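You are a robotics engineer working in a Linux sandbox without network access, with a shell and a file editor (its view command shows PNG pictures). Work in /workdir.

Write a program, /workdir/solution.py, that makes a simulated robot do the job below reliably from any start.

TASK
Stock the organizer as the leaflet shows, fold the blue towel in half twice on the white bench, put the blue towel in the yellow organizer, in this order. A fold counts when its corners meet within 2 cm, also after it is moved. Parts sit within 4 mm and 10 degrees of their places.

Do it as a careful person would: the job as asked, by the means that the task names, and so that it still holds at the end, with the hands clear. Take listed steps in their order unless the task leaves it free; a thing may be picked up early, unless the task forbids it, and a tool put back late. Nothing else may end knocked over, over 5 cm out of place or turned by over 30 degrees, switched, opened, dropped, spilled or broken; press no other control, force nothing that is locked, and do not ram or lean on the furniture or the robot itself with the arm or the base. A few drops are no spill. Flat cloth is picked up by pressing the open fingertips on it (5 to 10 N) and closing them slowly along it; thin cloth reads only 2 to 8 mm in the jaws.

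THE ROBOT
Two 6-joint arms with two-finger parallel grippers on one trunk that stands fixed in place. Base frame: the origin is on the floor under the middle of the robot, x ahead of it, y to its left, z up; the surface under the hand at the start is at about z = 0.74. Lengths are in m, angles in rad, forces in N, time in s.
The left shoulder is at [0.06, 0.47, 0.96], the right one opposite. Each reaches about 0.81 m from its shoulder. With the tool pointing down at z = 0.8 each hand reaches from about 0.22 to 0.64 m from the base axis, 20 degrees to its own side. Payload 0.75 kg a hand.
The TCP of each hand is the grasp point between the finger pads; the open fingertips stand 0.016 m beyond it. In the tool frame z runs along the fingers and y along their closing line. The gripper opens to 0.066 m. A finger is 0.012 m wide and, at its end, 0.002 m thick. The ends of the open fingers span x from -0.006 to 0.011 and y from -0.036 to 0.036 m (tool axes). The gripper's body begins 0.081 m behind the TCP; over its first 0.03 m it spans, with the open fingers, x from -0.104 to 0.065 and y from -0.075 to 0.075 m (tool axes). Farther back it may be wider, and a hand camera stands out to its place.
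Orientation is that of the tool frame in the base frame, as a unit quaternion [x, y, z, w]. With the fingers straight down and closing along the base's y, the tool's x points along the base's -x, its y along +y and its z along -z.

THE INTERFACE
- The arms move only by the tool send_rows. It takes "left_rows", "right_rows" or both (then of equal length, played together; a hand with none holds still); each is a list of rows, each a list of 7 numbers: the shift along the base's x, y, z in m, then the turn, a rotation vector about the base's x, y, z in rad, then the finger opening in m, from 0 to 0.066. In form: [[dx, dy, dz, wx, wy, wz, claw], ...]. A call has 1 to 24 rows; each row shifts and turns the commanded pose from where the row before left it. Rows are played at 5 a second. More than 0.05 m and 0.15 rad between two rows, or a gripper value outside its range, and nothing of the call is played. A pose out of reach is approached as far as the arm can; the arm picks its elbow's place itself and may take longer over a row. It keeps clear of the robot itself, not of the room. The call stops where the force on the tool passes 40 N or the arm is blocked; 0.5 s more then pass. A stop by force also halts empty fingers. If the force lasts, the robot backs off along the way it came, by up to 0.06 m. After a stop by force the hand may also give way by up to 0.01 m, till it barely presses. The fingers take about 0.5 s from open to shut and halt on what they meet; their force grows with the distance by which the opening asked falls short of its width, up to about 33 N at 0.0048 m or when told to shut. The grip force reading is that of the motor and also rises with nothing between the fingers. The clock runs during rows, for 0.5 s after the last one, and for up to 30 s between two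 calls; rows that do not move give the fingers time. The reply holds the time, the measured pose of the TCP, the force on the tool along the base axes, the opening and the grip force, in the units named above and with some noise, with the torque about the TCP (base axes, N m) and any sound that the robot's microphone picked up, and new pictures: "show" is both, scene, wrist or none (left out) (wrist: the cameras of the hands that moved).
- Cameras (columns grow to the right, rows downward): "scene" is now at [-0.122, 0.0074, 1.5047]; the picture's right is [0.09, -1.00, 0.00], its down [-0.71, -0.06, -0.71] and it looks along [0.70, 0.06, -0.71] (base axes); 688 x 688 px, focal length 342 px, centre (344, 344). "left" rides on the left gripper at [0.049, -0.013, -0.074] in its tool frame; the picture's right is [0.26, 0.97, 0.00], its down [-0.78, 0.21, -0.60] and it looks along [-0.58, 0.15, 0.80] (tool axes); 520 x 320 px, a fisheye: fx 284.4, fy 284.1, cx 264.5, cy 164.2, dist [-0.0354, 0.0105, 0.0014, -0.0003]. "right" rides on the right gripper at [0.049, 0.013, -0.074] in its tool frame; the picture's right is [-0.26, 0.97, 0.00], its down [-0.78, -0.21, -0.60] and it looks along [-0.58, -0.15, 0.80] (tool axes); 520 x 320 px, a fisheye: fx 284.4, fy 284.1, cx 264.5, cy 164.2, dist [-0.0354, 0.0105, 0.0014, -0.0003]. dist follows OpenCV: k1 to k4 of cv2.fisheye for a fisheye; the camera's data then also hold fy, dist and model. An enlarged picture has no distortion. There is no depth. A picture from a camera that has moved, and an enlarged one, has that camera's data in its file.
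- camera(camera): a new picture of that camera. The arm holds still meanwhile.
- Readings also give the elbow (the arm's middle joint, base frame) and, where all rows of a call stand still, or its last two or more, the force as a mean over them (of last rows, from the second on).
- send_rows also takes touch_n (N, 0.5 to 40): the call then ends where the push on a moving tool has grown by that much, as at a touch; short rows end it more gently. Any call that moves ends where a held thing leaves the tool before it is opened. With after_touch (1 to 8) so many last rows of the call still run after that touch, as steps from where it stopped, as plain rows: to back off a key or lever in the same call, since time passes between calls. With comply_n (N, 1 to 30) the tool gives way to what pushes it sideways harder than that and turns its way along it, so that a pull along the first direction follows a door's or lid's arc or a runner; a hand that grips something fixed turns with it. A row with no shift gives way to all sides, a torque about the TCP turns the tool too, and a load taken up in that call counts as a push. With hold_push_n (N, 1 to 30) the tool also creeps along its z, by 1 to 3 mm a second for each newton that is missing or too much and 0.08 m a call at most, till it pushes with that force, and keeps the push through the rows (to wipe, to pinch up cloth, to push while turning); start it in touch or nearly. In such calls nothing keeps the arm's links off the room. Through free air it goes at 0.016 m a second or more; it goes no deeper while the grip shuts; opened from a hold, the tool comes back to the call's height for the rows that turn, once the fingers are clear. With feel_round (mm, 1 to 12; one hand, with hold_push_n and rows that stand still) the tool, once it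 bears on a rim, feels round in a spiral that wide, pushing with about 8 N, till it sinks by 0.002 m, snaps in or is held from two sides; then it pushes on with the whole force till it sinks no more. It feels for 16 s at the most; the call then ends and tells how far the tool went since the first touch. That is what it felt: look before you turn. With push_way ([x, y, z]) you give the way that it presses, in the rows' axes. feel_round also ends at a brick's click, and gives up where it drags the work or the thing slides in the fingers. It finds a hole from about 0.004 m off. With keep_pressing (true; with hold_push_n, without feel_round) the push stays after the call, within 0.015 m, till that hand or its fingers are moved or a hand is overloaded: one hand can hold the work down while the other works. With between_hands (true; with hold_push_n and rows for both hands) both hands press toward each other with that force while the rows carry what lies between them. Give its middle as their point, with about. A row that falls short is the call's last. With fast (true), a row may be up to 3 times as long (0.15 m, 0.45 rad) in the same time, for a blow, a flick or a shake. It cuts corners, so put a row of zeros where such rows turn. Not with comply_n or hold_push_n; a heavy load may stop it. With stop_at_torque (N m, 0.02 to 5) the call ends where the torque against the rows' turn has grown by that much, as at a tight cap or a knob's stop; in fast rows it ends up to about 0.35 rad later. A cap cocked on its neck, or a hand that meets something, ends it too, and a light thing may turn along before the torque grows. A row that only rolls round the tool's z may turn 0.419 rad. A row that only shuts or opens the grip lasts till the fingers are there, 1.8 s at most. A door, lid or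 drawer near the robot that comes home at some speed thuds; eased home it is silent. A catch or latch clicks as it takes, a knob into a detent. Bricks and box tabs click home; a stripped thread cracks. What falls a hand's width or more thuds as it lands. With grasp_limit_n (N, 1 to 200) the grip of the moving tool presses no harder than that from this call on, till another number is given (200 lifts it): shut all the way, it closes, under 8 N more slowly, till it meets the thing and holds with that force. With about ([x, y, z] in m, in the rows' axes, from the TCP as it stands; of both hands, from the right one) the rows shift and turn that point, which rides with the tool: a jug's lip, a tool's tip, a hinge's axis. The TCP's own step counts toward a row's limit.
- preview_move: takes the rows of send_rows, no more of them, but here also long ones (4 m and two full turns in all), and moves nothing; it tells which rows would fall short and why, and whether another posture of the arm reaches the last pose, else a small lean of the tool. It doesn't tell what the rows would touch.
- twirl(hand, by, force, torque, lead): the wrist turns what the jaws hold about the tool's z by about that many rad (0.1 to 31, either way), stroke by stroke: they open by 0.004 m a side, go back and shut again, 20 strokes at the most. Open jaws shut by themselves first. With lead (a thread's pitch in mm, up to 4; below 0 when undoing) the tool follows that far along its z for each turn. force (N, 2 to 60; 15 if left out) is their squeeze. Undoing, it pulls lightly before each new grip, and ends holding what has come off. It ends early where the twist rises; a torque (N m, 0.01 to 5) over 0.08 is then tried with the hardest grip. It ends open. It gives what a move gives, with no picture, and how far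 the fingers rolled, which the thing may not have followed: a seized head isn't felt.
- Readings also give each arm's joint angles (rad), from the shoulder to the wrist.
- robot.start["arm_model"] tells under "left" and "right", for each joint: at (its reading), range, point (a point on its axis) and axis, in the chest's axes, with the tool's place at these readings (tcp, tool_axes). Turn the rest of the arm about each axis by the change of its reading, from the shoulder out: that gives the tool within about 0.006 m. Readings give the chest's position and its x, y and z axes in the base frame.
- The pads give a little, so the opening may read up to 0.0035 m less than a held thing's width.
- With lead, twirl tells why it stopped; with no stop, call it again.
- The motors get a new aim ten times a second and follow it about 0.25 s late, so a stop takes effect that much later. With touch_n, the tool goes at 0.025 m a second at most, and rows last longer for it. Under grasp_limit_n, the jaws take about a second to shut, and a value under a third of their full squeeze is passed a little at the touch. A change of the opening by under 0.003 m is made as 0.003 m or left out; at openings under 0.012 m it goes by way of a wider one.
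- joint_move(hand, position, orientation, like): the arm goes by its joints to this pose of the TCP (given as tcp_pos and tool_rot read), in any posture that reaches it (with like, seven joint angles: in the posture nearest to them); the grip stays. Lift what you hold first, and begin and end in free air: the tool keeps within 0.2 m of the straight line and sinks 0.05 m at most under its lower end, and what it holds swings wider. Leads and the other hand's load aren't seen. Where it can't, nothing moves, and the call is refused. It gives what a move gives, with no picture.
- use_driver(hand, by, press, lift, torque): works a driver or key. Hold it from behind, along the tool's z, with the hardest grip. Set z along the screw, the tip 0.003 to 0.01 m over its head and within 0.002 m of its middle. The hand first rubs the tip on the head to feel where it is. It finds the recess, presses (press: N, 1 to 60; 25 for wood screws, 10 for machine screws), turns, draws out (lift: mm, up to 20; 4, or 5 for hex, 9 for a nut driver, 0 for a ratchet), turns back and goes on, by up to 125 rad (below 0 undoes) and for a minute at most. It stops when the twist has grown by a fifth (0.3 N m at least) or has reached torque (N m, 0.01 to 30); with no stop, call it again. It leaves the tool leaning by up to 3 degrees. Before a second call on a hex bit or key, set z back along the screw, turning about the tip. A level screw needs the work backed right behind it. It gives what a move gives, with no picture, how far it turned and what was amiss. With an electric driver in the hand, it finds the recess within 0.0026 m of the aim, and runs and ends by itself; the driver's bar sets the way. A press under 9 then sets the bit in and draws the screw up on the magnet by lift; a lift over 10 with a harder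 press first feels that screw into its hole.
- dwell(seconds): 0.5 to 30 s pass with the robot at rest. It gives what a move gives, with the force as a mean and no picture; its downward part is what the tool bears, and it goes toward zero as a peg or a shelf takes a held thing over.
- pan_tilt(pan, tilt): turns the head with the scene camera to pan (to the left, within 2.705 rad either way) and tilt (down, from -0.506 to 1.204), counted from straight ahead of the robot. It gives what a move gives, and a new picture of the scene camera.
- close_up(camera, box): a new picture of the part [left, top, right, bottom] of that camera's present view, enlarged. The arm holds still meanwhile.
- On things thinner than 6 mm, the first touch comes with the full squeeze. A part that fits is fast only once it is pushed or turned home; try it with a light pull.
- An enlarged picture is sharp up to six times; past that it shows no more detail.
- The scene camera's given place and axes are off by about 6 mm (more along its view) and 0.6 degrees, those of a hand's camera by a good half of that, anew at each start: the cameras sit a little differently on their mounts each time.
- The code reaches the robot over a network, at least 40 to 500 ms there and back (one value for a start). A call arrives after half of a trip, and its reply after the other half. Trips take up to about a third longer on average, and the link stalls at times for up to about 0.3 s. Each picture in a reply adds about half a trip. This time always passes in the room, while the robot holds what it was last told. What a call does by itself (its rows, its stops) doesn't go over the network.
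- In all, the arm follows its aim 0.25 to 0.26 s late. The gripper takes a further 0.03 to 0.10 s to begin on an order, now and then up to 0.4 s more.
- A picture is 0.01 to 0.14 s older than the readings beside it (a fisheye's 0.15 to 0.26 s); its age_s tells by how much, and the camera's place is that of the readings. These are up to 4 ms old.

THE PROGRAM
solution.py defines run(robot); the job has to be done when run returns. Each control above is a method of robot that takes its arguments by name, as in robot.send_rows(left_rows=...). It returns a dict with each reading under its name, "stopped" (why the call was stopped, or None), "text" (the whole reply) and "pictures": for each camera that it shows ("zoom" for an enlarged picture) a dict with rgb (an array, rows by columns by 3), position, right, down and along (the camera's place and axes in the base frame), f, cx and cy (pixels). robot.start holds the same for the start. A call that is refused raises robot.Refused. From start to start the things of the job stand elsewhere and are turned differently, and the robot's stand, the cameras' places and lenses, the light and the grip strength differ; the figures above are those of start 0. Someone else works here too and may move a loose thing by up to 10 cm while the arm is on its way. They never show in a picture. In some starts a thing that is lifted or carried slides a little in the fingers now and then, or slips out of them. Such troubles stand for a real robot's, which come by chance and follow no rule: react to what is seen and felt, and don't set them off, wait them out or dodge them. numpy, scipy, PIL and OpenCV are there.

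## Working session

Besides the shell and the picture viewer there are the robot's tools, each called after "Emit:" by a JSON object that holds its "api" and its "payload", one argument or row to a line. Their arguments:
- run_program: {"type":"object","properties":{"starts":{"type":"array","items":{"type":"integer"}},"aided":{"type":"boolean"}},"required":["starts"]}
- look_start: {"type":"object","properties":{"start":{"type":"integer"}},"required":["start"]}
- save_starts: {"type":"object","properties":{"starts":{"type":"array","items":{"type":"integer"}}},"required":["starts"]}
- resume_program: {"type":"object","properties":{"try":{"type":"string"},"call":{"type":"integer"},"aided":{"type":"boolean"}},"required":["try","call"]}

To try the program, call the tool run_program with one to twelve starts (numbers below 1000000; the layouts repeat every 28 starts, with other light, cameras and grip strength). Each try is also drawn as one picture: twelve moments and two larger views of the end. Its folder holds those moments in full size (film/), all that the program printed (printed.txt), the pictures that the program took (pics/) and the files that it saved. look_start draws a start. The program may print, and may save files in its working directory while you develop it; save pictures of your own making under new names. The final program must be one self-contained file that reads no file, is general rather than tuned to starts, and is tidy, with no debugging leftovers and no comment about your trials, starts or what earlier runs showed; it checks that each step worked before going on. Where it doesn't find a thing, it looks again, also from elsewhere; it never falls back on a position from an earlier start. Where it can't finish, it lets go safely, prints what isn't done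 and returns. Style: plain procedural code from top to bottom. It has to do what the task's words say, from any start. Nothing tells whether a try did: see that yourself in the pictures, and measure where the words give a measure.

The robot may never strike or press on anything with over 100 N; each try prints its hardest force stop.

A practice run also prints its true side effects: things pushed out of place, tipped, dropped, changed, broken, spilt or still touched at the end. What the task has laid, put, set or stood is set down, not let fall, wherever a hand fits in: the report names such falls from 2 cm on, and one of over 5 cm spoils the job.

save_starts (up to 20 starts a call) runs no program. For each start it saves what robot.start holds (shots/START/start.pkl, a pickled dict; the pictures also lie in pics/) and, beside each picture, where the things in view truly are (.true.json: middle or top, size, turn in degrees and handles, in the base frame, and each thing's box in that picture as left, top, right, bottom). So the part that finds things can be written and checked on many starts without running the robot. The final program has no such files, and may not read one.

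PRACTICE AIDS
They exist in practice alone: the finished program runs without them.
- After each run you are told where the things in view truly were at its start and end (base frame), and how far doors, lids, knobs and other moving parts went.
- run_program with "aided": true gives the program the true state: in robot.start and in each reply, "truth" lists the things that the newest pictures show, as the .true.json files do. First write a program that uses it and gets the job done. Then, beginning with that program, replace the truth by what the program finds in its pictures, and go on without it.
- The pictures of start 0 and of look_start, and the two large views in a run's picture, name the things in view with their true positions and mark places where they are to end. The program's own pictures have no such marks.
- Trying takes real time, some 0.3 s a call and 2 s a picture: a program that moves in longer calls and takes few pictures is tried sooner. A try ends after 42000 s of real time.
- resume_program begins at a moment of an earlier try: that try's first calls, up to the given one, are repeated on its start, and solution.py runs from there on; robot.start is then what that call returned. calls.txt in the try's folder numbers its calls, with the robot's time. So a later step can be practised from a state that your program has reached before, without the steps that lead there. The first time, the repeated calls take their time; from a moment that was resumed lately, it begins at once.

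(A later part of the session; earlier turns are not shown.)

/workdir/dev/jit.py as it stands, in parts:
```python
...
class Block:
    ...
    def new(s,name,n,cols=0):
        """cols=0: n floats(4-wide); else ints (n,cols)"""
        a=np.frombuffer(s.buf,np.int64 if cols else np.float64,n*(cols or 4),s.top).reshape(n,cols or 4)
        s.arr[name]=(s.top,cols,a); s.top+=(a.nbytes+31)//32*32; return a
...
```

Emit:
{"api": "run_program", "payload": {
  "starts": [0,1,2,3,4,6,7,8,9,13,21,23],
  "aided": true
}}

```text
start 0: the program ran to its end; ended at 610 s after 265 calls; force stops 0; side effects: shop towel is still touched; picture: runs/074_start0/film.png
truly, at the start (base frame, m): yellow organizer middle [0.462, 0.026, 0.755], turned -81.0 degrees; brass pipe nipple middle [0.318, -0.196, 0.759], turned -177.0 degrees; brass pipe nipple middle [0.632, -0.241, 0.765], turned 127.0 degrees; brass pipe nipple middle [0.553, -0.187, 0.772], turned 106.0 degrees; brass pipe nipple middle [0.576, -0.286, 0.778], turned -31.0 degrees; brass pipe nipple middle [0.661, -0.173, 0.784], turned -54.0 degrees; brass pipe nipple middle [0.438, -0.279, 0.791], turned -87.0 degrees; black pipe nipple middle [0.552, -0.35, 0.759], turned -84.0 degrees; black pipe nipple middle [0.343, -0.355, 0.765], turned -179.0 degrees; black pipe nipple middle [0.451, -0.177, 0.772], turned -65.0 degrees; black pipe nipple middle [0.296, -0.277, 0.778], turned 66.0 degrees; black pipe nipple middle [0.35, -0.257, 0.784], turned 119.0 degrees; black pipe nipple middle [0.504, -0.215, 0.791], turned 176.0 degrees; blue towel middle [0.475, 0.37, 0.755], its own corners [[0.439, 0.372, 0.741], [0.402, 0.289, 0.764], [0.508, 0.244, 0.741], [0.585, 0.468, 0.741]], 36%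 lying open; white bench top [0.595, 0.215, 0.74], turned -90.0 degrees; yellow organizer top [0.516, 0.034, 0.744], turned -81.0 degrees
truly, at the end (base frame, m): yellow organizer middle [0.498, -0.236, 0.755], turned -83.0 degrees; brass pipe nipple middle [0.316, -0.205, 0.759], turned 173.0 degrees; brass pipe nipple middle [0.65, -0.358, 0.765], turned 130.0 degrees; brass pipe nipple middle [0.574, -0.367, 0.772], turned 99.0 degrees; brass pipe nipple middle [0.595, -0.364, 0.778], turned -25.0 degrees; brass pipe nipple middle [0.671, -0.195, 0.784], turned -29.0 degrees; brass pipe nipple middle [0.451, -0.381, 0.791], turned -87.0 degrees; black pipe nipple middle [0.551, -0.372, 0.759], turned -91.0 degrees; black pipe nipple middle [0.336, -0.378, 0.765], turned 148.0 degrees; black pipe nipple middle [0.479, -0.381, 0.772], turned -58.0 degrees; black pipe nipple middle [0.296, -0.277, 0.778], turned 66.0 degrees; black pipe nipple middle [0.37, -0.393, 0.784], turned 130.0 degrees; black pipe nipple middle [0.525, -0.375, 0.791], turned 174.0 degrees; blue towel middle [0.539, 0.19, 0.745], its own corners [[0.417, 0.035, 0.745], [0.582, 0.041, 0.771], [0.526, 0.34, 0.743], [0.487, 0.326, 0.741]], 59% lying open; white bench top [0.595, 0.215, 0.74], turned -90.0 degrees; yellow organizer top [0.553, -0.23, 0.744], turned -83.0 degrees

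start 1: the program ran to its end; ended at 362 s after 171 calls; force stops 0; side effects: none; picture: runs/074_start1/film.png
truly, at the start (base frame, m): yellow organizer middle [0.446, -0.05, 0.755], turned -85.0 degrees; brass pipe nipple middle [0.336, -0.472, 0.759], turned 51.0 degrees; brass pipe nipple middle [0.516, -0.472, 0.765], turned -138.0 degrees; brass pipe nipple middle [0.331, -0.346, 0.772], turned -148.0 degrees; brass pipe nipple middle [0.554, -0.382, 0.778], turned -109.0 degrees; brass pipe nipple middle [0.467, -0.331, 0.784], turned -79.0 degrees; brass pipe nipple middle [0.523, -0.337, 0.791], turned -104.0 degrees; black pipe nipple middle [0.323, -0.417, 0.759], turned 140.0 degrees; black pipe nipple middle [0.461, -0.405, 0.765], turned -107.0 degrees; black pipe nipple middle [0.614, -0.409, 0.772], turned -130.0 degrees; black pipe nipple middle [0.602, -0.286, 0.778], turned -171.0 degrees; black pipe nipple middle [0.404, -0.255, 0.784], turned 164.0 degrees; black pipe nipple middle [0.399, -0.379, 0.791], turned -154.0 degrees; blue towel middle [0.504, 0.28, 0.757], its own corners [[0.467, 0.289, 0.741], [0.41, 0.219, 0.771], [0.48, 0.223, 0.769], [0.613, 0.371, 0.741]], 29% lying open; white bench top [0.595, 0.115, 0.74], turned -90.0 degrees; yellow organizer top [0.501, -0.045, 0.744], turned -85.0 degrees
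truly, at the end (base frame, m): yellow organizer middle [0.427, -0.049, 0.755], turned -77.0 degrees; brass pipe nipple middle [0.336, -0.472, 0.759], turned 51.0 degrees; brass pipe nipple middle [0.516, -0.472, 0.765], turned -138.0 degrees; brass pipe nipple middle [0.336, -0.388, 0.772], turned -143.0 degrees; brass pipe nipple middle [0.554, -0.382, 0.778], turned -109.0 degrees; brass pipe nipple middle [0.614, -0.316, 0.751], turned -40.0 degrees; brass pipe nipple middle [0.526, -0.367, 0.791], turned -105.0 degrees; black pipe nipple middle [0.323, -0.417, 0.759], turned 140.0 degrees; black pipe nipple middle [0.461, -0.405, 0.765], turned -107.0 degrees; black pipe nipple middle [0.614, -0.409, 0.772], turned -130.0 degrees; black pipe nipple middle [0.613, -0.361, 0.778], turned -171.0 degrees; black pipe nipple middle [0.455, -0.333, 0.753], turned -2.0 degrees; black pipe nipple middle [0.364, -0.179, 0.777], turned 177.0 degrees; blue towel middle [0.474, -0.054, 0.749], its own corners [[0.366, -0.021, 0.745], [0.521, -0.072, 0.754], [0.376, -0.005, 0.751], [0.363, -0.015, 0.747]], 27% lying open; white bench top [0.595, 0.115, 0.74], turned -90.0 degrees; yellow organizer top [0.48, -0.037, 0.744], turned -77.0 degrees

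start 2: the program ran to its end; ended at 284 s after 137 calls; force stops 1, the hardest at 57 N; side effects: none; picture: runs/074_start2/film.png
truly, at the start (base frame, m): yellow organizer middle [0.496, -0.048, 0.755], turned -92.0 degrees; brass pipe nipple middle [0.428, -0.571, 0.759], turned -101.0 degrees; brass pipe nipple middle [0.574, -0.489, 0.765], turned -70.0 degrees; brass pipe nipple middle [0.501, -0.33, 0.772], turned 42.0 degrees; brass pipe nipple middle [0.412, -0.303, 0.778], turned -93.0 degrees; brass pipe nipple middle [0.498, -0.497, 0.784], turned -75.0 degrees; brass pipe nipple middle [0.469, -0.414, 0.791], turned -71.0 degrees; black pipe nipple middle [0.575, -0.31, 0.759], turned -9.0 degrees; black pipe nipple middle [0.295, -0.163, 0.765], turned -162.0 degrees; black pipe nipple middle [0.402, -0.382, 0.772], turned 151.0 degrees; black pipe nipple middle [0.494, -0.55, 0.778], turned 115.0 degrees; black pipe nipple middle [0.408, -0.444, 0.784], turned 148.0 degrees; black pipe nipple middle [0.682, -0.489, 0.791], turned -122.0 degrees; blue towel middle [0.528, 0.185, 0.757], its own corners [[0.49, 0.174, 0.741], [0.49, 0.097, 0.776], [0.531, 0.08, 0.779], [0.66, 0.287, 0.741]], 37% lying open; white bench top [0.595, 0.015, 0.74], turned -90.0 degrees; yellow organizer top [0.551, -0.05, 0.744], turned -92.0 degrees
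truly, at the end (base frame, m): yellow organizer middle [0.466, -0.018, 0.755], turned -76.0 degrees; brass pipe nipple middle [0.428, -0.571, 0.759], turned -101.0 degrees; brass pipe nipple middle [0.574, -0.489, 0.765], turned -70.0 degrees; brass pipe nipple middle [0.54, -0.363, 0.75], turned 91.0 degrees; brass pipe nipple middle [0.463, -0.162, 0.75], turned -76.0 degrees; brass pipe nipple middle [0.498, -0.497, 0.784], turned -75.0 degrees; brass pipe nipple middle [0.527, -0.421, 0.751], turned 104.0 degrees; black pipe nipple middle [0.606, -0.363, 0.759], turned -14.0 degrees; black pipe nipple middle [0.295, -0.163, 0.765], turned -162.0 degrees; black pipe nipple middle [0.373, -0.408, 0.753], turned -105.0 degrees; black pipe nipple middle [0.494, -0.55, 0.778], turned 115.0 degrees; black pipe nipple middle [0.408, -0.445, 0.785], turned 147.0 degrees; black pipe nipple middle [0.682, -0.489, 0.791], turned -122.0 degrees; blue towel middle [0.506, -0.027, 0.75], its own corners [[0.413, 0.018, 0.75], [0.405, 0.004, 0.746], [0.407, 0.011, 0.745], [0.436, -0.011, 0.761]], 25% lying open; white bench top [0.595, 0.015, 0.74], turned -90.0 degrees; yellow organizer top [0.52, -0.005, 0.744], turned -76.0 degrees

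start 3: the program ran to its end; ended at 606 s after 298 calls; force stops 1, the hardest at 40 N; side effects: shop towel is still touched; picture: runs/074_start3/film.png
truly, at the start (base frame, m): yellow organizer middle [0.454, 0.026, 0.755], turned -97.0 degrees; brass pipe nipple middle [0.612, -0.342, 0.759], turned -51.0 degrees; brass pipe nipple middle [0.526, -0.206, 0.765], turned -89.0 degrees; brass pipe nipple middle [0.437, -0.463, 0.772], turned 41.0 degrees; brass pipe nipple middle [0.469, -0.266, 0.778], turned -14.0 degrees; brass pipe nipple middle [0.562, -0.349, 0.784], turned -77.0 degrees; brass pipe nipple middle [0.322, -0.283, 0.791], turned -83.0 degrees; black pipe nipple middle [0.282, -0.424, 0.759], turned -104.0 degrees; black pipe nipple middle [0.622, -0.466, 0.765], turned -30.0 degrees; black pipe nipple middle [0.497, -0.489, 0.772], turned 43.0 degrees; black pipe nipple middle [0.578, -0.289, 0.778], turned 92.0 degrees; black pipe nipple middle [0.479, -0.374, 0.784], turned -3.0 degrees; black pipe nipple middle [0.708, -0.415, 0.791], turned 74.0 degrees; blue towel middle [0.442, 0.368, 0.759], its own corners [[0.412, 0.346, 0.741], [0.407, 0.279, 0.771], [0.415, 0.29, 0.766], [0.477, 0.482, 0.741]], 27% lying open; white bench top [0.595, 0.115, 0.74], turned -90.0 degrees; yellow organizer top [0.508, 0.019, 0.744], turned -97.0 degrees
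truly, at the end (base frame, m): yellow organizer middle [0.434, -0.228, 0.755], turned -94.0 degrees; brass pipe nipple middle [0.612, -0.342, 0.759], turned -51.0 degrees; brass pipe nipple middle [0.437, -0.463, 0.772], turned 41.0 degrees; brass pipe nipple middle [0.555, -0.376, 0.784], turned -89.0 degrees; brass pipe nipple middle [0.317, -0.358, 0.791], turned -82.0 degrees; black pipe nipple middle [0.282, -0.424, 0.759], turned -104.0 degrees; black pipe nipple middle [0.622, -0.466, 0.765], turned -30.0 degrees; black pipe nipple middle [0.58, -0.38, 0.778], turned 94.0 degrees; black pipe nipple middle [0.708, -0.415, 0.791], turned 74.0 degrees; blue towel middle [0.531, 0.175, 0.754], its own corners [[0.438, 0.119, 0.769], [0.617, 0.042, 0.741], [0.489, 0.251, 0.745], [0.536, 0.344, 0.741]], 44% lying open; white bench top [0.595, 0.115, 0.74], turned -90.0 degrees; yellow organizer top [0.489, -0.232, 0.744], turned -94.0 degrees; leaflet middle [0.785, -0.149, 0.873], turned -99.0 degrees

start 4: the program ran to its end; ended at 606 s after 273 calls; force stops 0; side effects: none; picture: runs/074_start4/film.png
truly, at the start (base frame, m): yellow organizer middle [0.461, -0.116, 0.755], turned -77.0 degrees; brass pipe nipple middle [0.355, -0.426, 0.759], turned -150.0 degrees; brass pipe nipple middle [0.473, -0.485, 0.765], turned -69.0 degrees; brass pipe nipple middle [0.483, -0.543, 0.772], turned 27.0 degrees; brass pipe nipple middle [0.467, -0.326, 0.778], turned -135.0 degrees; brass pipe nipple middle [0.417, -0.4, 0.784], turned -84.0 degrees; brass pipe nipple middle [0.46, -0.404, 0.791], turned -114.0 degrees; black pipe nipple middle [0.606, -0.369, 0.759], turned -52.0 degrees; black pipe nipple middle [0.307, -0.377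, 0.765], turned 61.0 degrees; black pipe nipple middle [0.297, -0.431, 0.772], turned -125.0 degrees; black pipe nipple middle [0.533, -0.572, 0.778], turned -158.0 degrees; black pipe nipple middle [0.301, -0.547, 0.784], turned -127.0 degrees; black pipe nipple middle [0.285, -0.485, 0.791], turned -60.0 degrees; blue towel middle [0.546, 0.248, 0.757], its own corners [[0.511, 0.255, 0.741], [0.455, 0.204, 0.759], [0.48, 0.204, 0.758], [0.665, 0.303, 0.741]], 30% lying open; white bench top [0.595, 0.015, 0.74], turned -90.0 degrees; yellow organizer top [0.515, -0.103, 0.744], turned -77.0 degrees
truly, at the end (base frame, m): yellow organizer middle [0.474, -0.205, 0.755], turned -88.0 degrees; brass pipe nipple middle [0.355, -0.426, 0.759], turned -150.0 degrees; brass pipe nipple middle [0.473, -0.485, 0.765], turned -69.0 degrees; brass pipe nipple middle [0.483, -0.543, 0.772], turned 27.0 degrees; brass pipe nipple middle [0.467, -0.344, 0.778], turned -132.0 degrees; brass pipe nipple middle [0.417, -0.4, 0.784], turned -84.0 degrees; brass pipe nipple middle [0.46, -0.404, 0.791], turned -114.0 degrees; black pipe nipple middle [0.606, -0.369, 0.759], turned -52.0 degrees; black pipe nipple middle [0.307, -0.377, 0.765], turned 61.0 degrees; black pipe nipple middle [0.297, -0.431, 0.772], turned -125.0 degrees; black pipe nipple middle [0.533, -0.572, 0.778], turned -158.0 degrees; black pipe nipple middle [0.301, -0.547, 0.784], turned -127.0 degrees; black pipe nipple middle [0.285, -0.485, 0.791], turned -60.0 degrees; blue towel middle [0.379, 0.312, 0.755], its own corners [[0.348, 0.315, 0.742], [0.452, 0.438, 0.744], [0.345, 0.311, 0.741], [0.364, 0.139, 0.784]], 31% lying open; white bench top [0.595, 0.015, 0.74], turned -90.0 degrees; yellow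 organizer top [0.529, -0.203, 0.744], turned -88.0 degrees

start 6: the program ran to its end; ended at 130 s after 58 calls; force stops 1, the hardest at 40 N; side effects: shop towel on the floor; picture: runs/074_start6/film.png
truly, at the start (base frame, m): yellow organizer middle [0.545, 0.011, 0.755], turned 4.0 degrees; brass pipe nipple middle [0.48, -0.306, 0.759], turned -107.0 degrees; brass pipe nipple middle [0.571, -0.476, 0.765], turned 33.0 degrees; brass pipe nipple middle [0.42, -0.244, 0.772], turned 158.0 degrees; brass pipe nipple middle [0.664, -0.391, 0.778], turned -115.0 degrees; brass pipe nipple middle [0.544, -0.302, 0.784], turned -59.0 degrees; brass pipe nipple middle [0.573, -0.247, 0.791], turned -77.0 degrees; black pipe nipple middle [0.694, -0.209, 0.759], turned 169.0 degrees; black pipe nipple middle [0.39, -0.454, 0.765], turned 31.0 degrees; black pipe nipple middle [0.612, -0.393, 0.772], turned -93.0 degrees; black pipe nipple middle [0.657, -0.459, 0.778], turned -100.0 degrees; black pipe nipple middle [0.497, -0.37, 0.784], turned 50.0 degrees; black pipe nipple middle [0.487, -0.462, 0.791], turned -159.0 degrees; blue towel middle [0.6, 0.361, 0.758], its own corners [[0.577, 0.347, 0.741], [0.552, 0.28, 0.76], [0.653, 0.236, 0.741], [0.686, 0.464, 0.741]], 31% lying open; white bench top [0.695, 0.115, 0.74], turned -90.0 degrees; yellow organizer top [0.541, 0.066, 0.744], turned 4.0 degrees
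truly, at the end (base frame, m): yellow organizer middle [0.569, -0.208, 0.755], turned 11.0 degrees; brass pipe nipple middle [0.487, -0.403, 0.759], turned -123.0 degrees; brass pipe nipple middle [0.571, -0.476, 0.765], turned 33.0 degrees; brass pipe nipple middle [0.42, -0.244, 0.772], turned 158.0 degrees; brass pipe nipple middle [0.664, -0.391, 0.778], turned -115.0 degrees; brass pipe nipple middle [0.56, -0.388, 0.784], turned -62.0 degrees; brass pipe nipple middle [0.596, -0.381, 0.791], turned -75.0 degrees; black pipe nipple middle [0.722, -0.359, 0.759], turned 159.0 degrees; black pipe nipple middle [0.39, -0.454, 0.765], turned 31.0 degrees; black pipe nipple middle [0.614, -0.396, 0.772], turned -92.0 degrees; black pipe nipple middle [0.657, -0.459, 0.778], turned -100.0 degrees; black pipe nipple middle [0.511, -0.401, 0.784], turned 68.0 degrees; black pipe nipple middle [0.487, -0.462, 0.791], turned -159.0 degrees; blue towel middle [0.34, 0.549, 0.013], its own corners [[0.482, 0.448, 0.001], [0.428, 0.507, 0.034], [0.17, 0.631, 0.001], [0.232, 0.65, 0.001]], 32% lying open; white bench top [0.695, 0.115, 0.74], turned -90.0 degrees; yellow organizer top [0.558, -0.154, 0.744], turned 11.0 degrees

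start 7: the program ran to its end; ended at 606 s after 292 calls; force stops 2, the hardest at 40 N; side effects: shop towel is still touched; picture: runs/074_start7/film.png
truly, at the start (base frame, m): yellow organizer middle [0.514, 0.013, 0.755], turned -59.0 degrees; brass pipe nipple middle [0.39, -0.431, 0.759], turned -79.0 degrees; brass pipe nipple middle [0.627, -0.418, 0.765], turned -92.0 degrees; brass pipe nipple middle [0.658, -0.353, 0.772], turned 11.0 degrees; brass pipe nipple middle [0.317, -0.402, 0.778], turned -113.0 degrees; brass pipe nipple middle [0.546, -0.348, 0.784], turned -71.0 degrees; brass pipe nipple middle [0.603, -0.295, 0.791], turned -93.0 degrees; black pipe nipple middle [0.33, -0.281, 0.759], turned -46.0 degrees; black pipe nipple middle [0.455, -0.307, 0.765], turned 80.0 degrees; black pipe nipple middle [0.506, -0.253, 0.772], turned -53.0 degrees; black pipe nipple middle [0.413, -0.247, 0.778], turned 46.0 degrees; black pipe nipple middle [0.685, -0.255, 0.784], turned 71.0 degrees; black pipe nipple middle [0.376, -0.366, 0.791], turned -1.0 degrees; blue towel middle [0.542, 0.415, 0.759], its own corners [[0.508, 0.411, 0.741], [0.472, 0.345, 0.779], [0.486, 0.354, 0.769], [0.66, 0.499, 0.741]], 28% lying open; white bench top [0.645, 0.165, 0.74], turned -90.0 degrees; yellow organizer top [0.561, 0.041, 0.744], turned -59.0 degrees
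truly, at the end (base frame, m): yellow organizer middle [0.573, -0.198, 0.755], turned -80.0 degrees; brass pipe nipple middle [0.39, -0.431, 0.759], turned -79.0 degrees; brass pipe nipple middle [0.627, -0.418, 0.765], turned -92.0 degrees; brass pipe nipple middle [0.317, -0.402, 0.778], turned -113.0 degrees; brass pipe nipple middle [0.546, -0.348, 0.784], turned -71.0 degrees; brass pipe nipple middle [0.609, -0.332, 0.791], turned -91.0 degrees; black pipe nipple middle [0.33, -0.281, 0.759], turned -46.0 degrees; black pipe nipple middle [0.521, -0.351, 0.772], turned -48.0 degrees; black pipe nipple middle [0.403, -0.254, 0.778], turned 37.0 degrees; black pipe nipple middle [0.697, -0.319, 0.784], turned 66.0 degrees; black pipe nipple middle [0.376, -0.366, 0.791], turned -1.0 degrees; blue towel middle [0.519, 0.124, 0.766], its own corners [[0.624, 0.194, 0.756], [0.605, 0.03, 0.805], [0.359, 0.006, 0.819], [0.384, 0.263, 0.753]], 67% lying open; white bench top [0.645, 0.165, 0.74], turned -90.0 degrees; yellow organizer top [0.628, -0.188, 0.744], turned -80.0 degrees; leaflet middle [0.853, -0.128, 0.873], turned -89.0 degrees

start 8: the program ran to its end; ended at 606 s after 258 calls; force stops 0; side effects: shop towel is still touched; picture: runs/074_start8/film.png
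truly, at the start (base frame, m): yellow organizer middle [0.463, 0.069, 0.755], turned -90.0 degrees; brass pipe nipple middle [0.351, -0.344, 0.759], turned -5.0 degrees; brass pipe nipple middle [0.392, -0.268, 0.765], turned 15.0 degrees; brass pipe nipple middle [0.575, -0.324, 0.772], turned -14.0 degrees; brass pipe nipple middle [0.585, -0.185, 0.778], turned -59.0 degrees; brass pipe nipple middle [0.66, -0.266, 0.784], turned -92.0 degrees; brass pipe nipple middle [0.402, -0.135, 0.791], turned -70.0 degrees; black pipe nipple middle [0.542, -0.383, 0.759], turned -26.0 degrees; black pipe nipple middle [0.44, -0.207, 0.765], turned 59.0 degrees; black pipe nipple middle [0.319, -0.215, 0.772], turned -148.0 degrees; black pipe nipple middle [0.31, -0.29, 0.778], turned -125.0 degrees; black pipe nipple middle [0.387, -0.215, 0.784], turned 111.0 degrees; black pipe nipple middle [0.578, -0.233, 0.791], turned -139.0 degrees; blue towel middle [0.55, 0.379, 0.755], its own corners [[0.518, 0.353, 0.741], [0.513, 0.286, 0.771], [0.61, 0.261, 0.741], [0.599, 0.508, 0.741]], 34% lying open; white bench top [0.595, 0.215, 0.74], turned -90.0 degrees; yellow organizer top [0.518, 0.069, 0.744], turned -90.0 degrees
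truly, at the end (base frame, m): yellow organizer middle [0.469, -0.223, 0.755], turned -89.0 degrees; brass pipe nipple middle [0.352, -0.364, 0.759], turned -7.0 degrees; brass pipe nipple middle [0.398, -0.363, 0.765], turned 15.0 degrees; brass pipe nipple middle [0.6, -0.36, 0.778], turned -49.0 degrees; brass pipe nipple middle [0.66, -0.266, 0.784], turned -92.0 degrees; brass pipe nipple middle [0.419, -0.362, 0.791], turned -78.0 degrees; black pipe nipple middle [0.328, -0.367, 0.772], turned -142.0 degrees; black pipe nipple middle [0.293, -0.354, 0.778], turned -165.0 degrees; black pipe nipple middle [0.375, -0.366, 0.784], turned 103.0 degrees; black pipe nipple middle [0.576, -0.363, 0.791], turned -171.0 degrees; blue towel middle [0.458, 0.091, 0.753], its own corners [[0.507, -0.05, 0.754], [0.389, 0.043, 0.745], [0.445, 0.227, 0.78], [0.417, 0.039, 0.758]], 27% lying open; white bench top [0.595, 0.215, 0.74], turned -90.0 degrees; yellow organizer top [0.524, -0.222, 0.744], turned -89.0 degrees; leaflet middle [0.774, 0.016, 0.873], turned -92.0 degrees

start 9: the program ran to its end; ended at 606 s after 268 calls; force stops 0; side effects: organizer is still touched; shop towel is still touched; picture: runs/074_start9/film.png
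truly, at the start (base frame, m): yellow organizer middle [0.57, 0.001, 0.755], turned -18.0 degrees; brass pipe nipple middle [0.788, -0.383, 0.759], turned -65.0 degrees; brass pipe nipple middle [0.569, -0.362, 0.765], turned 12.0 degrees; brass pipe nipple middle [0.57, -0.409, 0.772], turned -169.0 degrees; brass pipe nipple middle [0.44, -0.252, 0.778], turned 138.0 degrees; brass pipe nipple middle [0.658, -0.392, 0.784], turned -126.0 degrees; brass pipe nipple middle [0.497, -0.302, 0.791], turned -124.0 degrees; black pipe nipple middle [0.505, -0.496, 0.759], turned -163.0 degrees; black pipe nipple middle [0.493, -0.236, 0.765], turned 21.0 degrees; black pipe nipple middle [0.426, -0.348, 0.772], turned -81.0 degrees; black pipe nipple middle [0.725, -0.25, 0.778], turned 43.0 degrees; black pipe nipple middle [0.658, -0.45, 0.784], turned 101.0 degrees; black pipe nipple middle [0.617, -0.306, 0.791], turned -48.0 degrees; blue towel middle [0.629, 0.343, 0.758], its own corners [[0.595, 0.339, 0.741], [0.569, 0.258, 0.757], [0.699, 0.232, 0.741], [0.683, 0.446, 0.741]], 30% lying open; white bench top [0.695, 0.115, 0.74], turned -90.0 degrees; yellow organizer top [0.588, 0.053, 0.744], turned -18.0 degrees
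truly, at the end (base frame, m): yellow organizer middle [0.524, -0.27, 0.755], turned 7.0 degrees; brass pipe nipple middle [0.788, -0.383, 0.759], turned -65.0 degrees; brass pipe nipple middle [0.456, -0.455, 0.778], turned 137.0 degrees; brass pipe nipple middle [0.666, -0.429, 0.784], turned -136.0 degrees; black pipe nipple middle [0.431, -0.461, 0.772], turned -101.0 degrees; black pipe nipple middle [0.725, -0.25, 0.778], turned 43.0 degrees; black pipe nipple middle [0.63, -0.436, 0.791], turned -60.0 degrees; blue towel middle [0.549, 0.145, 0.744], its own corners [[0.645, -0.022, 0.759], [0.407, -0.009, 0.753], [0.42, 0.321, 0.749], [0.647, 0.283, 0.75]], 85% lying open; white bench top [0.695, 0.115, 0.74], turned -90.0 degrees; yellow organizer top [0.517, -0.215, 0.744], turned 7.0 degrees; leaflet middle [0.888, -0.129, 0.873], turned -90.0 degrees

start 13: the program ran to its end; ended at 608 s after 256 calls; force stops 1, the hardest at 40 N; side effects: shop towel is still touched; picture: runs/074_start13/film.png
truly, at the start (base frame, m): yellow organizer middle [0.549, 0.05, 0.755], turned -84.0 degrees; brass pipe nipple middle [0.365, -0.392, 0.759], turned 3.0 degrees; brass pipe nipple middle [0.513, -0.13, 0.765], turned 133.0 degrees; brass pipe nipple middle [0.49, -0.4, 0.772], turned 91.0 degrees; brass pipe nipple middle [0.671, -0.443, 0.778], turned -31.0 degrees; brass pipe nipple middle [0.747, -0.384, 0.784], turned -51.0 degrees; brass pipe nipple middle [0.493, -0.27, 0.791], turned -124.0 degrees; black pipe nipple middle [0.406, -0.346, 0.759], turned -92.0 degrees; black pipe nipple middle [0.545, -0.246, 0.765], turned -73.0 degrees; black pipe nipple middle [0.44, -0.393, 0.772], turned 69.0 degrees; black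 pipe nipple middle [0.525, -0.454, 0.778], turned -175.0 degrees; black pipe nipple middle [0.716, -0.496, 0.784], turned 145.0 degrees; black pipe nipple middle [0.569, -0.393, 0.791], turned 28.0 degrees; blue towel middle [0.618, 0.348, 0.758], its own corners [[0.585, 0.332, 0.741], [0.546, 0.269, 0.761], [0.642, 0.233, 0.741], [0.716, 0.42, 0.741]], 31% lying open; white bench top [0.695, 0.115, 0.74], turned -90.0 degrees; yellow organizer top [0.604, 0.056, 0.744], turned -84.0 degrees
truly, at the end (base frame, m): yellow organizer middle [0.586, -0.225, 0.755], turned -75.0 degrees; brass pipe nipple middle [0.365, -0.392, 0.759], turned 3.0 degrees; brass pipe nipple middle [0.551, -0.377, 0.765], turned 96.0 degrees; brass pipe nipple middle [0.49, -0.4, 0.772], turned 91.0 degrees; brass pipe nipple middle [0.671, -0.443, 0.778], turned -31.0 degrees; brass pipe nipple middle [0.747, -0.384, 0.784], turned -51.0 degrees; brass pipe nipple middle [0.519, -0.385, 0.791], turned -138.0 degrees; black pipe nipple middle [0.406, -0.346, 0.759], turned -92.0 degrees; black pipe nipple middle [0.575, -0.373, 0.765], turned -86.0 degrees; black pipe nipple middle [0.44, -0.393, 0.772], turned 69.0 degrees; black pipe nipple middle [0.525, -0.454, 0.778], turned -175.0 degrees; black pipe nipple middle [0.716, -0.496, 0.784], turned 145.0 degrees; black pipe nipple middle [0.569, -0.399, 0.791], turned 26.0 degrees; blue towel middle [0.617, 0.108, 0.757], its own corners [[0.63, 0.256, 0.76], [0.606, 0.226, 0.741], [0.582, 0.028, 0.741], [0.627, 0.01, 0.747]], 21% lying open; white bench top [0.695, 0.115, 0.74], turned -90.0 degrees; leaflet middle [0.892, -0.191, 0.873], turned -86.0 degrees

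start 21: the program ran to its end; ended at 472 s after 228 calls; force stops 2, the hardest at 40 N; side effects: shop towel on the floor; picture: runs/074_start21/film.png
truly, at the start (base frame, m): yellow organizer middle [0.551, 0.069, 0.755], turned -87.0 degrees; brass pipe nipple middle [0.459, -0.17, 0.759], turned 138.0 degrees; brass pipe nipple middle [0.537, -0.349, 0.765], turned 120.0 degrees; brass pipe nipple middle [0.504, -0.218, 0.772], turned 123.0 degrees; brass pipe nipple middle [0.396, -0.277, 0.778], turned 5.0 degrees; brass pipe nipple middle [0.624, -0.3, 0.784], turned -90.0 degrees; brass pipe nipple middle [0.6, -0.208, 0.791], turned -80.0 degrees; black pipe nipple middle [0.713, -0.266, 0.759], turned 172.0 degrees; black pipe nipple middle [0.656, -0.213, 0.765], turned -73.0 degrees; black pipe nipple middle [0.634, -0.15, 0.772], turned 49.0 degrees; black pipe nipple middle [0.603, -0.356, 0.778], turned -128.0 degrees; black pipe nipple middle [0.496, -0.281, 0.784], turned -35.0 degrees; black pipe nipple middle [0.436, -0.335, 0.791], turned 64.0 degrees; blue towel middle [0.541, 0.403, 0.767], its own corners [[0.524, 0.402, 0.741], [0.476, 0.335, 0.762], [0.484, 0.338, 0.763], [0.579, 0.498, 0.741]], 19% lying open; white bench top [0.695, 0.215, 0.74], turned -90.0 degrees; yellow organizer top [0.606, 0.073, 0.744], turned -87.0 degrees
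truly, at the end (base frame, m): yellow organizer middle [0.57, -0.217, 0.755], turned -80.0 degrees; brass pipe nipple middle [0.48, -0.374, 0.759], turned 113.0 degrees; brass pipe nipple middle [0.546, -0.362, 0.765], turned 135.0 degrees; brass pipe nipple middle [0.526, -0.366, 0.772], turned 112.0 degrees; brass pipe nipple middle [0.395, -0.278, 0.778], turned 3.0 degrees; brass pipe nipple middle [0.633, -0.347, 0.784], turned -91.0 degrees; brass pipe nipple middle [0.612, -0.35, 0.791], turned -91.0 degrees; black pipe nipple middle [0.723, -0.333, 0.759], turned 157.0 degrees; black pipe nipple middle [0.681, -0.34, 0.765], turned -74.0 degrees; black pipe nipple middle [0.656, -0.345, 0.772], turned 39.0 degrees; black pipe nipple middle [0.602, -0.371, 0.778], turned -136.0 degrees; black pipe nipple middle [0.504, -0.373, 0.784], turned -62.0 degrees; black pipe nipple middle [0.445, -0.384, 0.791], turned 59.0 degrees; blue towel middle [0.302, 0.573, 0.011], its own corners [[0.381, 0.602, 0.001], [0.412, 0.549, 0.003], [0.197, 0.619, 0.001], [0.159, 0.477, 0.001]], 34% lying open; white bench top [0.695, 0.215, 0.74], turned -90.0 degrees; yellow organizer top [0.624, -0.208, 0.744], turned -80.0 degrees

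start 23: the program ran to its end; ended at 609 s after 286 calls; force stops 0; side effects: shop towel is still touched; picture: runs/074_start23/film.png
truly, at the start (base frame, m): yellow organizer middle [0.513, -0.088, 0.755], turned -9.0 degrees; brass pipe nipple middle [0.446, -0.528, 0.759], turned -12.0 degrees; brass pipe nipple middle [0.487, -0.492, 0.765], turned 7.0 degrees; brass pipe nipple middle [0.614, -0.506, 0.772], turned 166.0 degrees; brass pipe nipple middle [0.395, -0.448, 0.778], turned -91.0 degrees; brass pipe nipple middle [0.507, -0.45, 0.784], turned -54.0 degrees; brass pipe nipple middle [0.435, -0.374, 0.791], turned -74.0 degrees; black pipe nipple middle [0.63, -0.369, 0.759], turned -26.0 degrees; black pipe nipple middle [0.539, -0.572, 0.765], turned 89.0 degrees; black pipe nipple middle [0.557, -0.481, 0.772], turned -109.0 degrees; black pipe nipple middle [0.474, -0.584, 0.778], turned 1.0 degrees; black pipe nipple middle [0.297, -0.368, 0.784], turned -14.0 degrees; black pipe nipple middle [0.375, -0.304, 0.791], turned -94.0 degrees; blue towel middle [0.504, 0.175, 0.758], its own corners [[0.471, 0.185, 0.741], [0.41, 0.114, 0.774], [0.471, 0.126, 0.769], [0.606, 0.26, 0.741]], 29% lying open; white bench top [0.595, 0.015, 0.74], turned -90.0 degrees; yellow organizer top [0.522, -0.033, 0.744], turned -9.0 degrees
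truly, at the end (base frame, m): yellow organizer middle [0.493, -0.265, 0.755], turned 7.0 degrees; brass pipe nipple middle [0.446, -0.528, 0.759], turned -12.0 degrees; brass pipe nipple middle [0.487, -0.492, 0.765], turned 7.0 degrees; brass pipe nipple middle [0.614, -0.506, 0.772], turned 166.0 degrees; brass pipe nipple middle [0.396, -0.453, 0.778], turned -89.0 degrees; brass pipe nipple middle [0.507, -0.45, 0.784], turned -54.0 degrees; brass pipe nipple middle [0.442, -0.448, 0.791], turned -84.0 degrees; black pipe nipple middle [0.652, -0.409, 0.759], turned 5.0 degrees; black pipe nipple middle [0.539, -0.572, 0.765], turned 89.0 degrees; black pipe nipple middle [0.557, -0.481, 0.772], turned -109.0 degrees; black pipe nipple middle [0.474, -0.584, 0.778], turned 1.0 degrees; black pipe nipple middle [0.297, -0.368, 0.784], turned -14.0 degrees; black pipe nipple middle [0.372, -0.445, 0.791], turned -130.0 degrees; blue towel middle [0.574, 0.225, 0.749], its own corners [[0.374, 0.273, 0.754], [0.645, 0.236, 0.765], [0.619, 0.256, 0.741], [0.685, 0.259, 0.746]], 32% lying open; white bench top [0.595, 0.015, 0.74], turned -90.0 degrees; yellow organizer top [0.487, -0.211, 0.744], turned 7.0 degrees
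```

```bash
cd /workdir; for s in 0 1 2 3 4 6 7 8 9 13 21 23; do echo "## $s: $(grep -E ' TOP ' runs/074_start$s/log.txt | awk '{printf "%s:%s%s ", $3, $4, ($4=="pair"||$4=="drag"||$4=="shake")?substr($5,2,3):""}')"; grep -E "FOLD|PUT|GIVEUP" runs/074_start$s/log.txt | sed 's/(array.*\]), //; s/np.float64//; s/\(\.[0-9][0-9][0-9]\)[0-9]*/\1/g' | cut -c1-150; done; cat dev/tops.py
```

```text
## 0: 0:drag.00 1:pair.49 2:pair.31 3:drag.21 4:drag.00 5:pair.73 6:fold 7:F1 8:turned 9:pair.62 10:drag.15 11:pair.31 12:drag.16 13:drag.00 14:pair.26 15:shake.26 
315 FOLD1 1-0[-22,13,3] 3-2[17,-28,0] 0.348, 0.158, (1.481)) True
610 GIVEUP time limit
## 1: 0:drag.00 1:pair.42 2:pair.97 3:fold 4:F1 5:turned 6:F2 7:staged 8:T 
221 FOLD1 3-0[-5,9,2] 2-1[-55,-8,0] 0.303, 0.180, (1.576)) True
271 FOLD2 MAX 169 2-0[9,-6,5] 3-0[6,5,2] 2-3[3,-11,3] 0.177, 0.152, (1.723)) True
313 PUT 2-0[10,15,7] 3-0[-3,7,2] 2-3[13,8,5] 0.187, 0.154, (0.155)) [-12]
## 2: 0:drag.24 1:pair.43 2:fold 3:F1 4:turned 5:F2 6:staged 7:T 
144 FOLD1 3-0[19,21,0] 2-1[6,1,0] 0.299, 0.175, (1.557)) True
195 FOLD2 MAX 44 3-0[-41,-12,14] 0-1[18,-16,1] 3-1[-23,-28,15] 0-2[13,-10,2] 1-2[-5,6,1] 3-2[-28,-22,16] 0.170, 0.153, (1.570)) True
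238 PUT 3-0[18,-33,11] 0-1[10,13,3] 3-1[28,-20,14] 0-2[7,6,5] 1-2[-3,-7,2] 3-2[25,-27,16] 0.177, 0.160, (0.135)) [-16]
## 3: 0:drag.00 1:drag.15 2:drag.00 3:pair.43 4:fold 5:F1 6:turned 7:F2 8:shake.04 9:drag.20 10:pair.19 11:drag.14 12:drag.09 13:drag.00 14:drag.00 15:shake.13 16:drag.00 17:drag.10 18:drag.00 19:pair.09 
198 FOLD1 0-1[-35,-9,2] 3-2[-1,-1,1] 0.334, 0.157, (1.537)) True
246 FOLD2 MAX 220 0-2[-57,-9,9] 3-2[-1,0,2] 0-3[-56,-9,7] 0.169, 0.169, (0.033)) False
606 GIVEUP time limit
## 4: 0:drag.00 1:pair.36 2:pair.85 3:pair.49 4:pair.75 5:drag.17 6:shake.00 7:drag.00 8:drag.02 9:drag.00 10:drag.03 11:drag.00 12:pair.27 13:shake.07 14:drag.22 
605 GIVEUP time limit
## 6: 0:drag.00 1:pair.24 
127 GIVEUP the towel is not to be seen
## 7: 0:drag.00 1:pair.43 2:drag.09 3:drag.00 4:pair.47 5:pair.80 6:shake.33 7:drag.15 8:drag.12 9:drag.00 10:pair.09 11:drag.00 12:pair.26 13:pair.76 
606 GIVEUP time limit
## 8: 0:drag.00 1:drag.14 2:drag.00 3:pair.38 4:fold 5:F1 6:fold 7:F1 8:pair.79 9:pair.94 10:drag.05 11:drag.00 12:pair.41 13:drag.21 14:shake.00 15:drag.00 16:pair.20 
209 FOLD1  0.334, 0.283, (1.319)) False
247 FOLD1 1-0[-15,14,0] 3-2[56,-4,8] 0.344, 0.173, (1.559)) False
606 GIVEUP time limit
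## 9: 0:drag.00 1:pair.48 2:pair.32 3:pair.34 4:pair.25 5:drag.25 6:shake.28 7:drag.00 8:pair.38 9:pair.53 10:pair.66 11:pair.49 
606 GIVEUP time limit
## 13: 0:drag.00 1:pair.30 2:pair.32 3:drag.24 4:drag.00 5:pair.52 6:pair.96 7:pair.93 8:shake.27 9:drag.10 10:pair.18 11:pair.26 
608 GIVEUP time limit
## 21: 0:drag.00 1:drag.15 2:drag.00 3:drag.00 4:drag.00 5:pair.09 6:shake.00 7:drag.14 8:drag.15 9:pair.22 10:drag.13 11:drag.00 
471 GIVEUP the towel is not to be seen
## 23: 0:drag.15 1:drag.09 2:drag.00 3:pair.43 4:pair.83 5:pair.26 6:fold 7:F1 8:pair.70 9:pair.35 10:drag.06 11:drag.00 12:drag.00 13:drag.00 14:shake.44 15:drag.10 16:drag.11 
306 FOLD1 0-1[27,3,1] 2-3[0,-5,3] 0.329, 0.155, (1.603)) False
609 GIVEUP time limit
import sys,glob,cv2,numpy as np
# tops.py run size [maxcols] [pattern]
run,size=sys.argv[1],int(sys.argv[2]); mc=int(sys.argv[3]) if len(sys.argv)>3 else 99; pat=sys.argv[4] if len(sys.argv)>4 else 'top*.png'
rows=[]
for d in sorted(glob.glob(f'runs/{run}*')):
    ims=[cv2.resize(cv2.imread(f),(size,size),interpolation=cv2.INTER_AREA) for f in sorted(glob.glob(d+'/'+pat))]
    rows+=[ims[i:i+mc] for i in range(0,len(ims),mc)]
n=max(map(len,rows))
cv2.imwrite('view/a.png',np.vstack([np.hstack(r+[r[0]*0]*(n-len(r))) for r in rows]))
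```

```bash
cd /workdir; cat > dev/tops.py <<'EOF'
import sys,glob,cv2,numpy as np
# tops.py run size cols start:first-last ...
run,size,mc=sys.argv[1],int(sys.argv[2]),int(sys.argv[3]); rows=[]
for spec in sys.argv[4:]:
    s,*r=spec.split(':'); F=sorted(glob.glob(f'runs/{run}_start{s}/top*.png'))
    if r: a,b=map(int,r[0].split('-')); F=F[a:b+1]
    ims=[cv2.resize(cv2.imread(f),(size,size),interpolation=cv2.INTER_AREA) for f in F]
    rows+=[ims[i:i+mc] for i in range(0,len(ims),mc)]
n=max(map(len,rows))
cv2.imwrite('view/a.png',np.vstack([np.hstack(r+[r[0]*0]*(n-len(r))) for r in rows]))
EOF
python3 dev/tops.py 074 250 8 0:0-7 1:0-7 4:0-7 7:0-7 9:0-7 13:0-7
```

```text
(no output)
```

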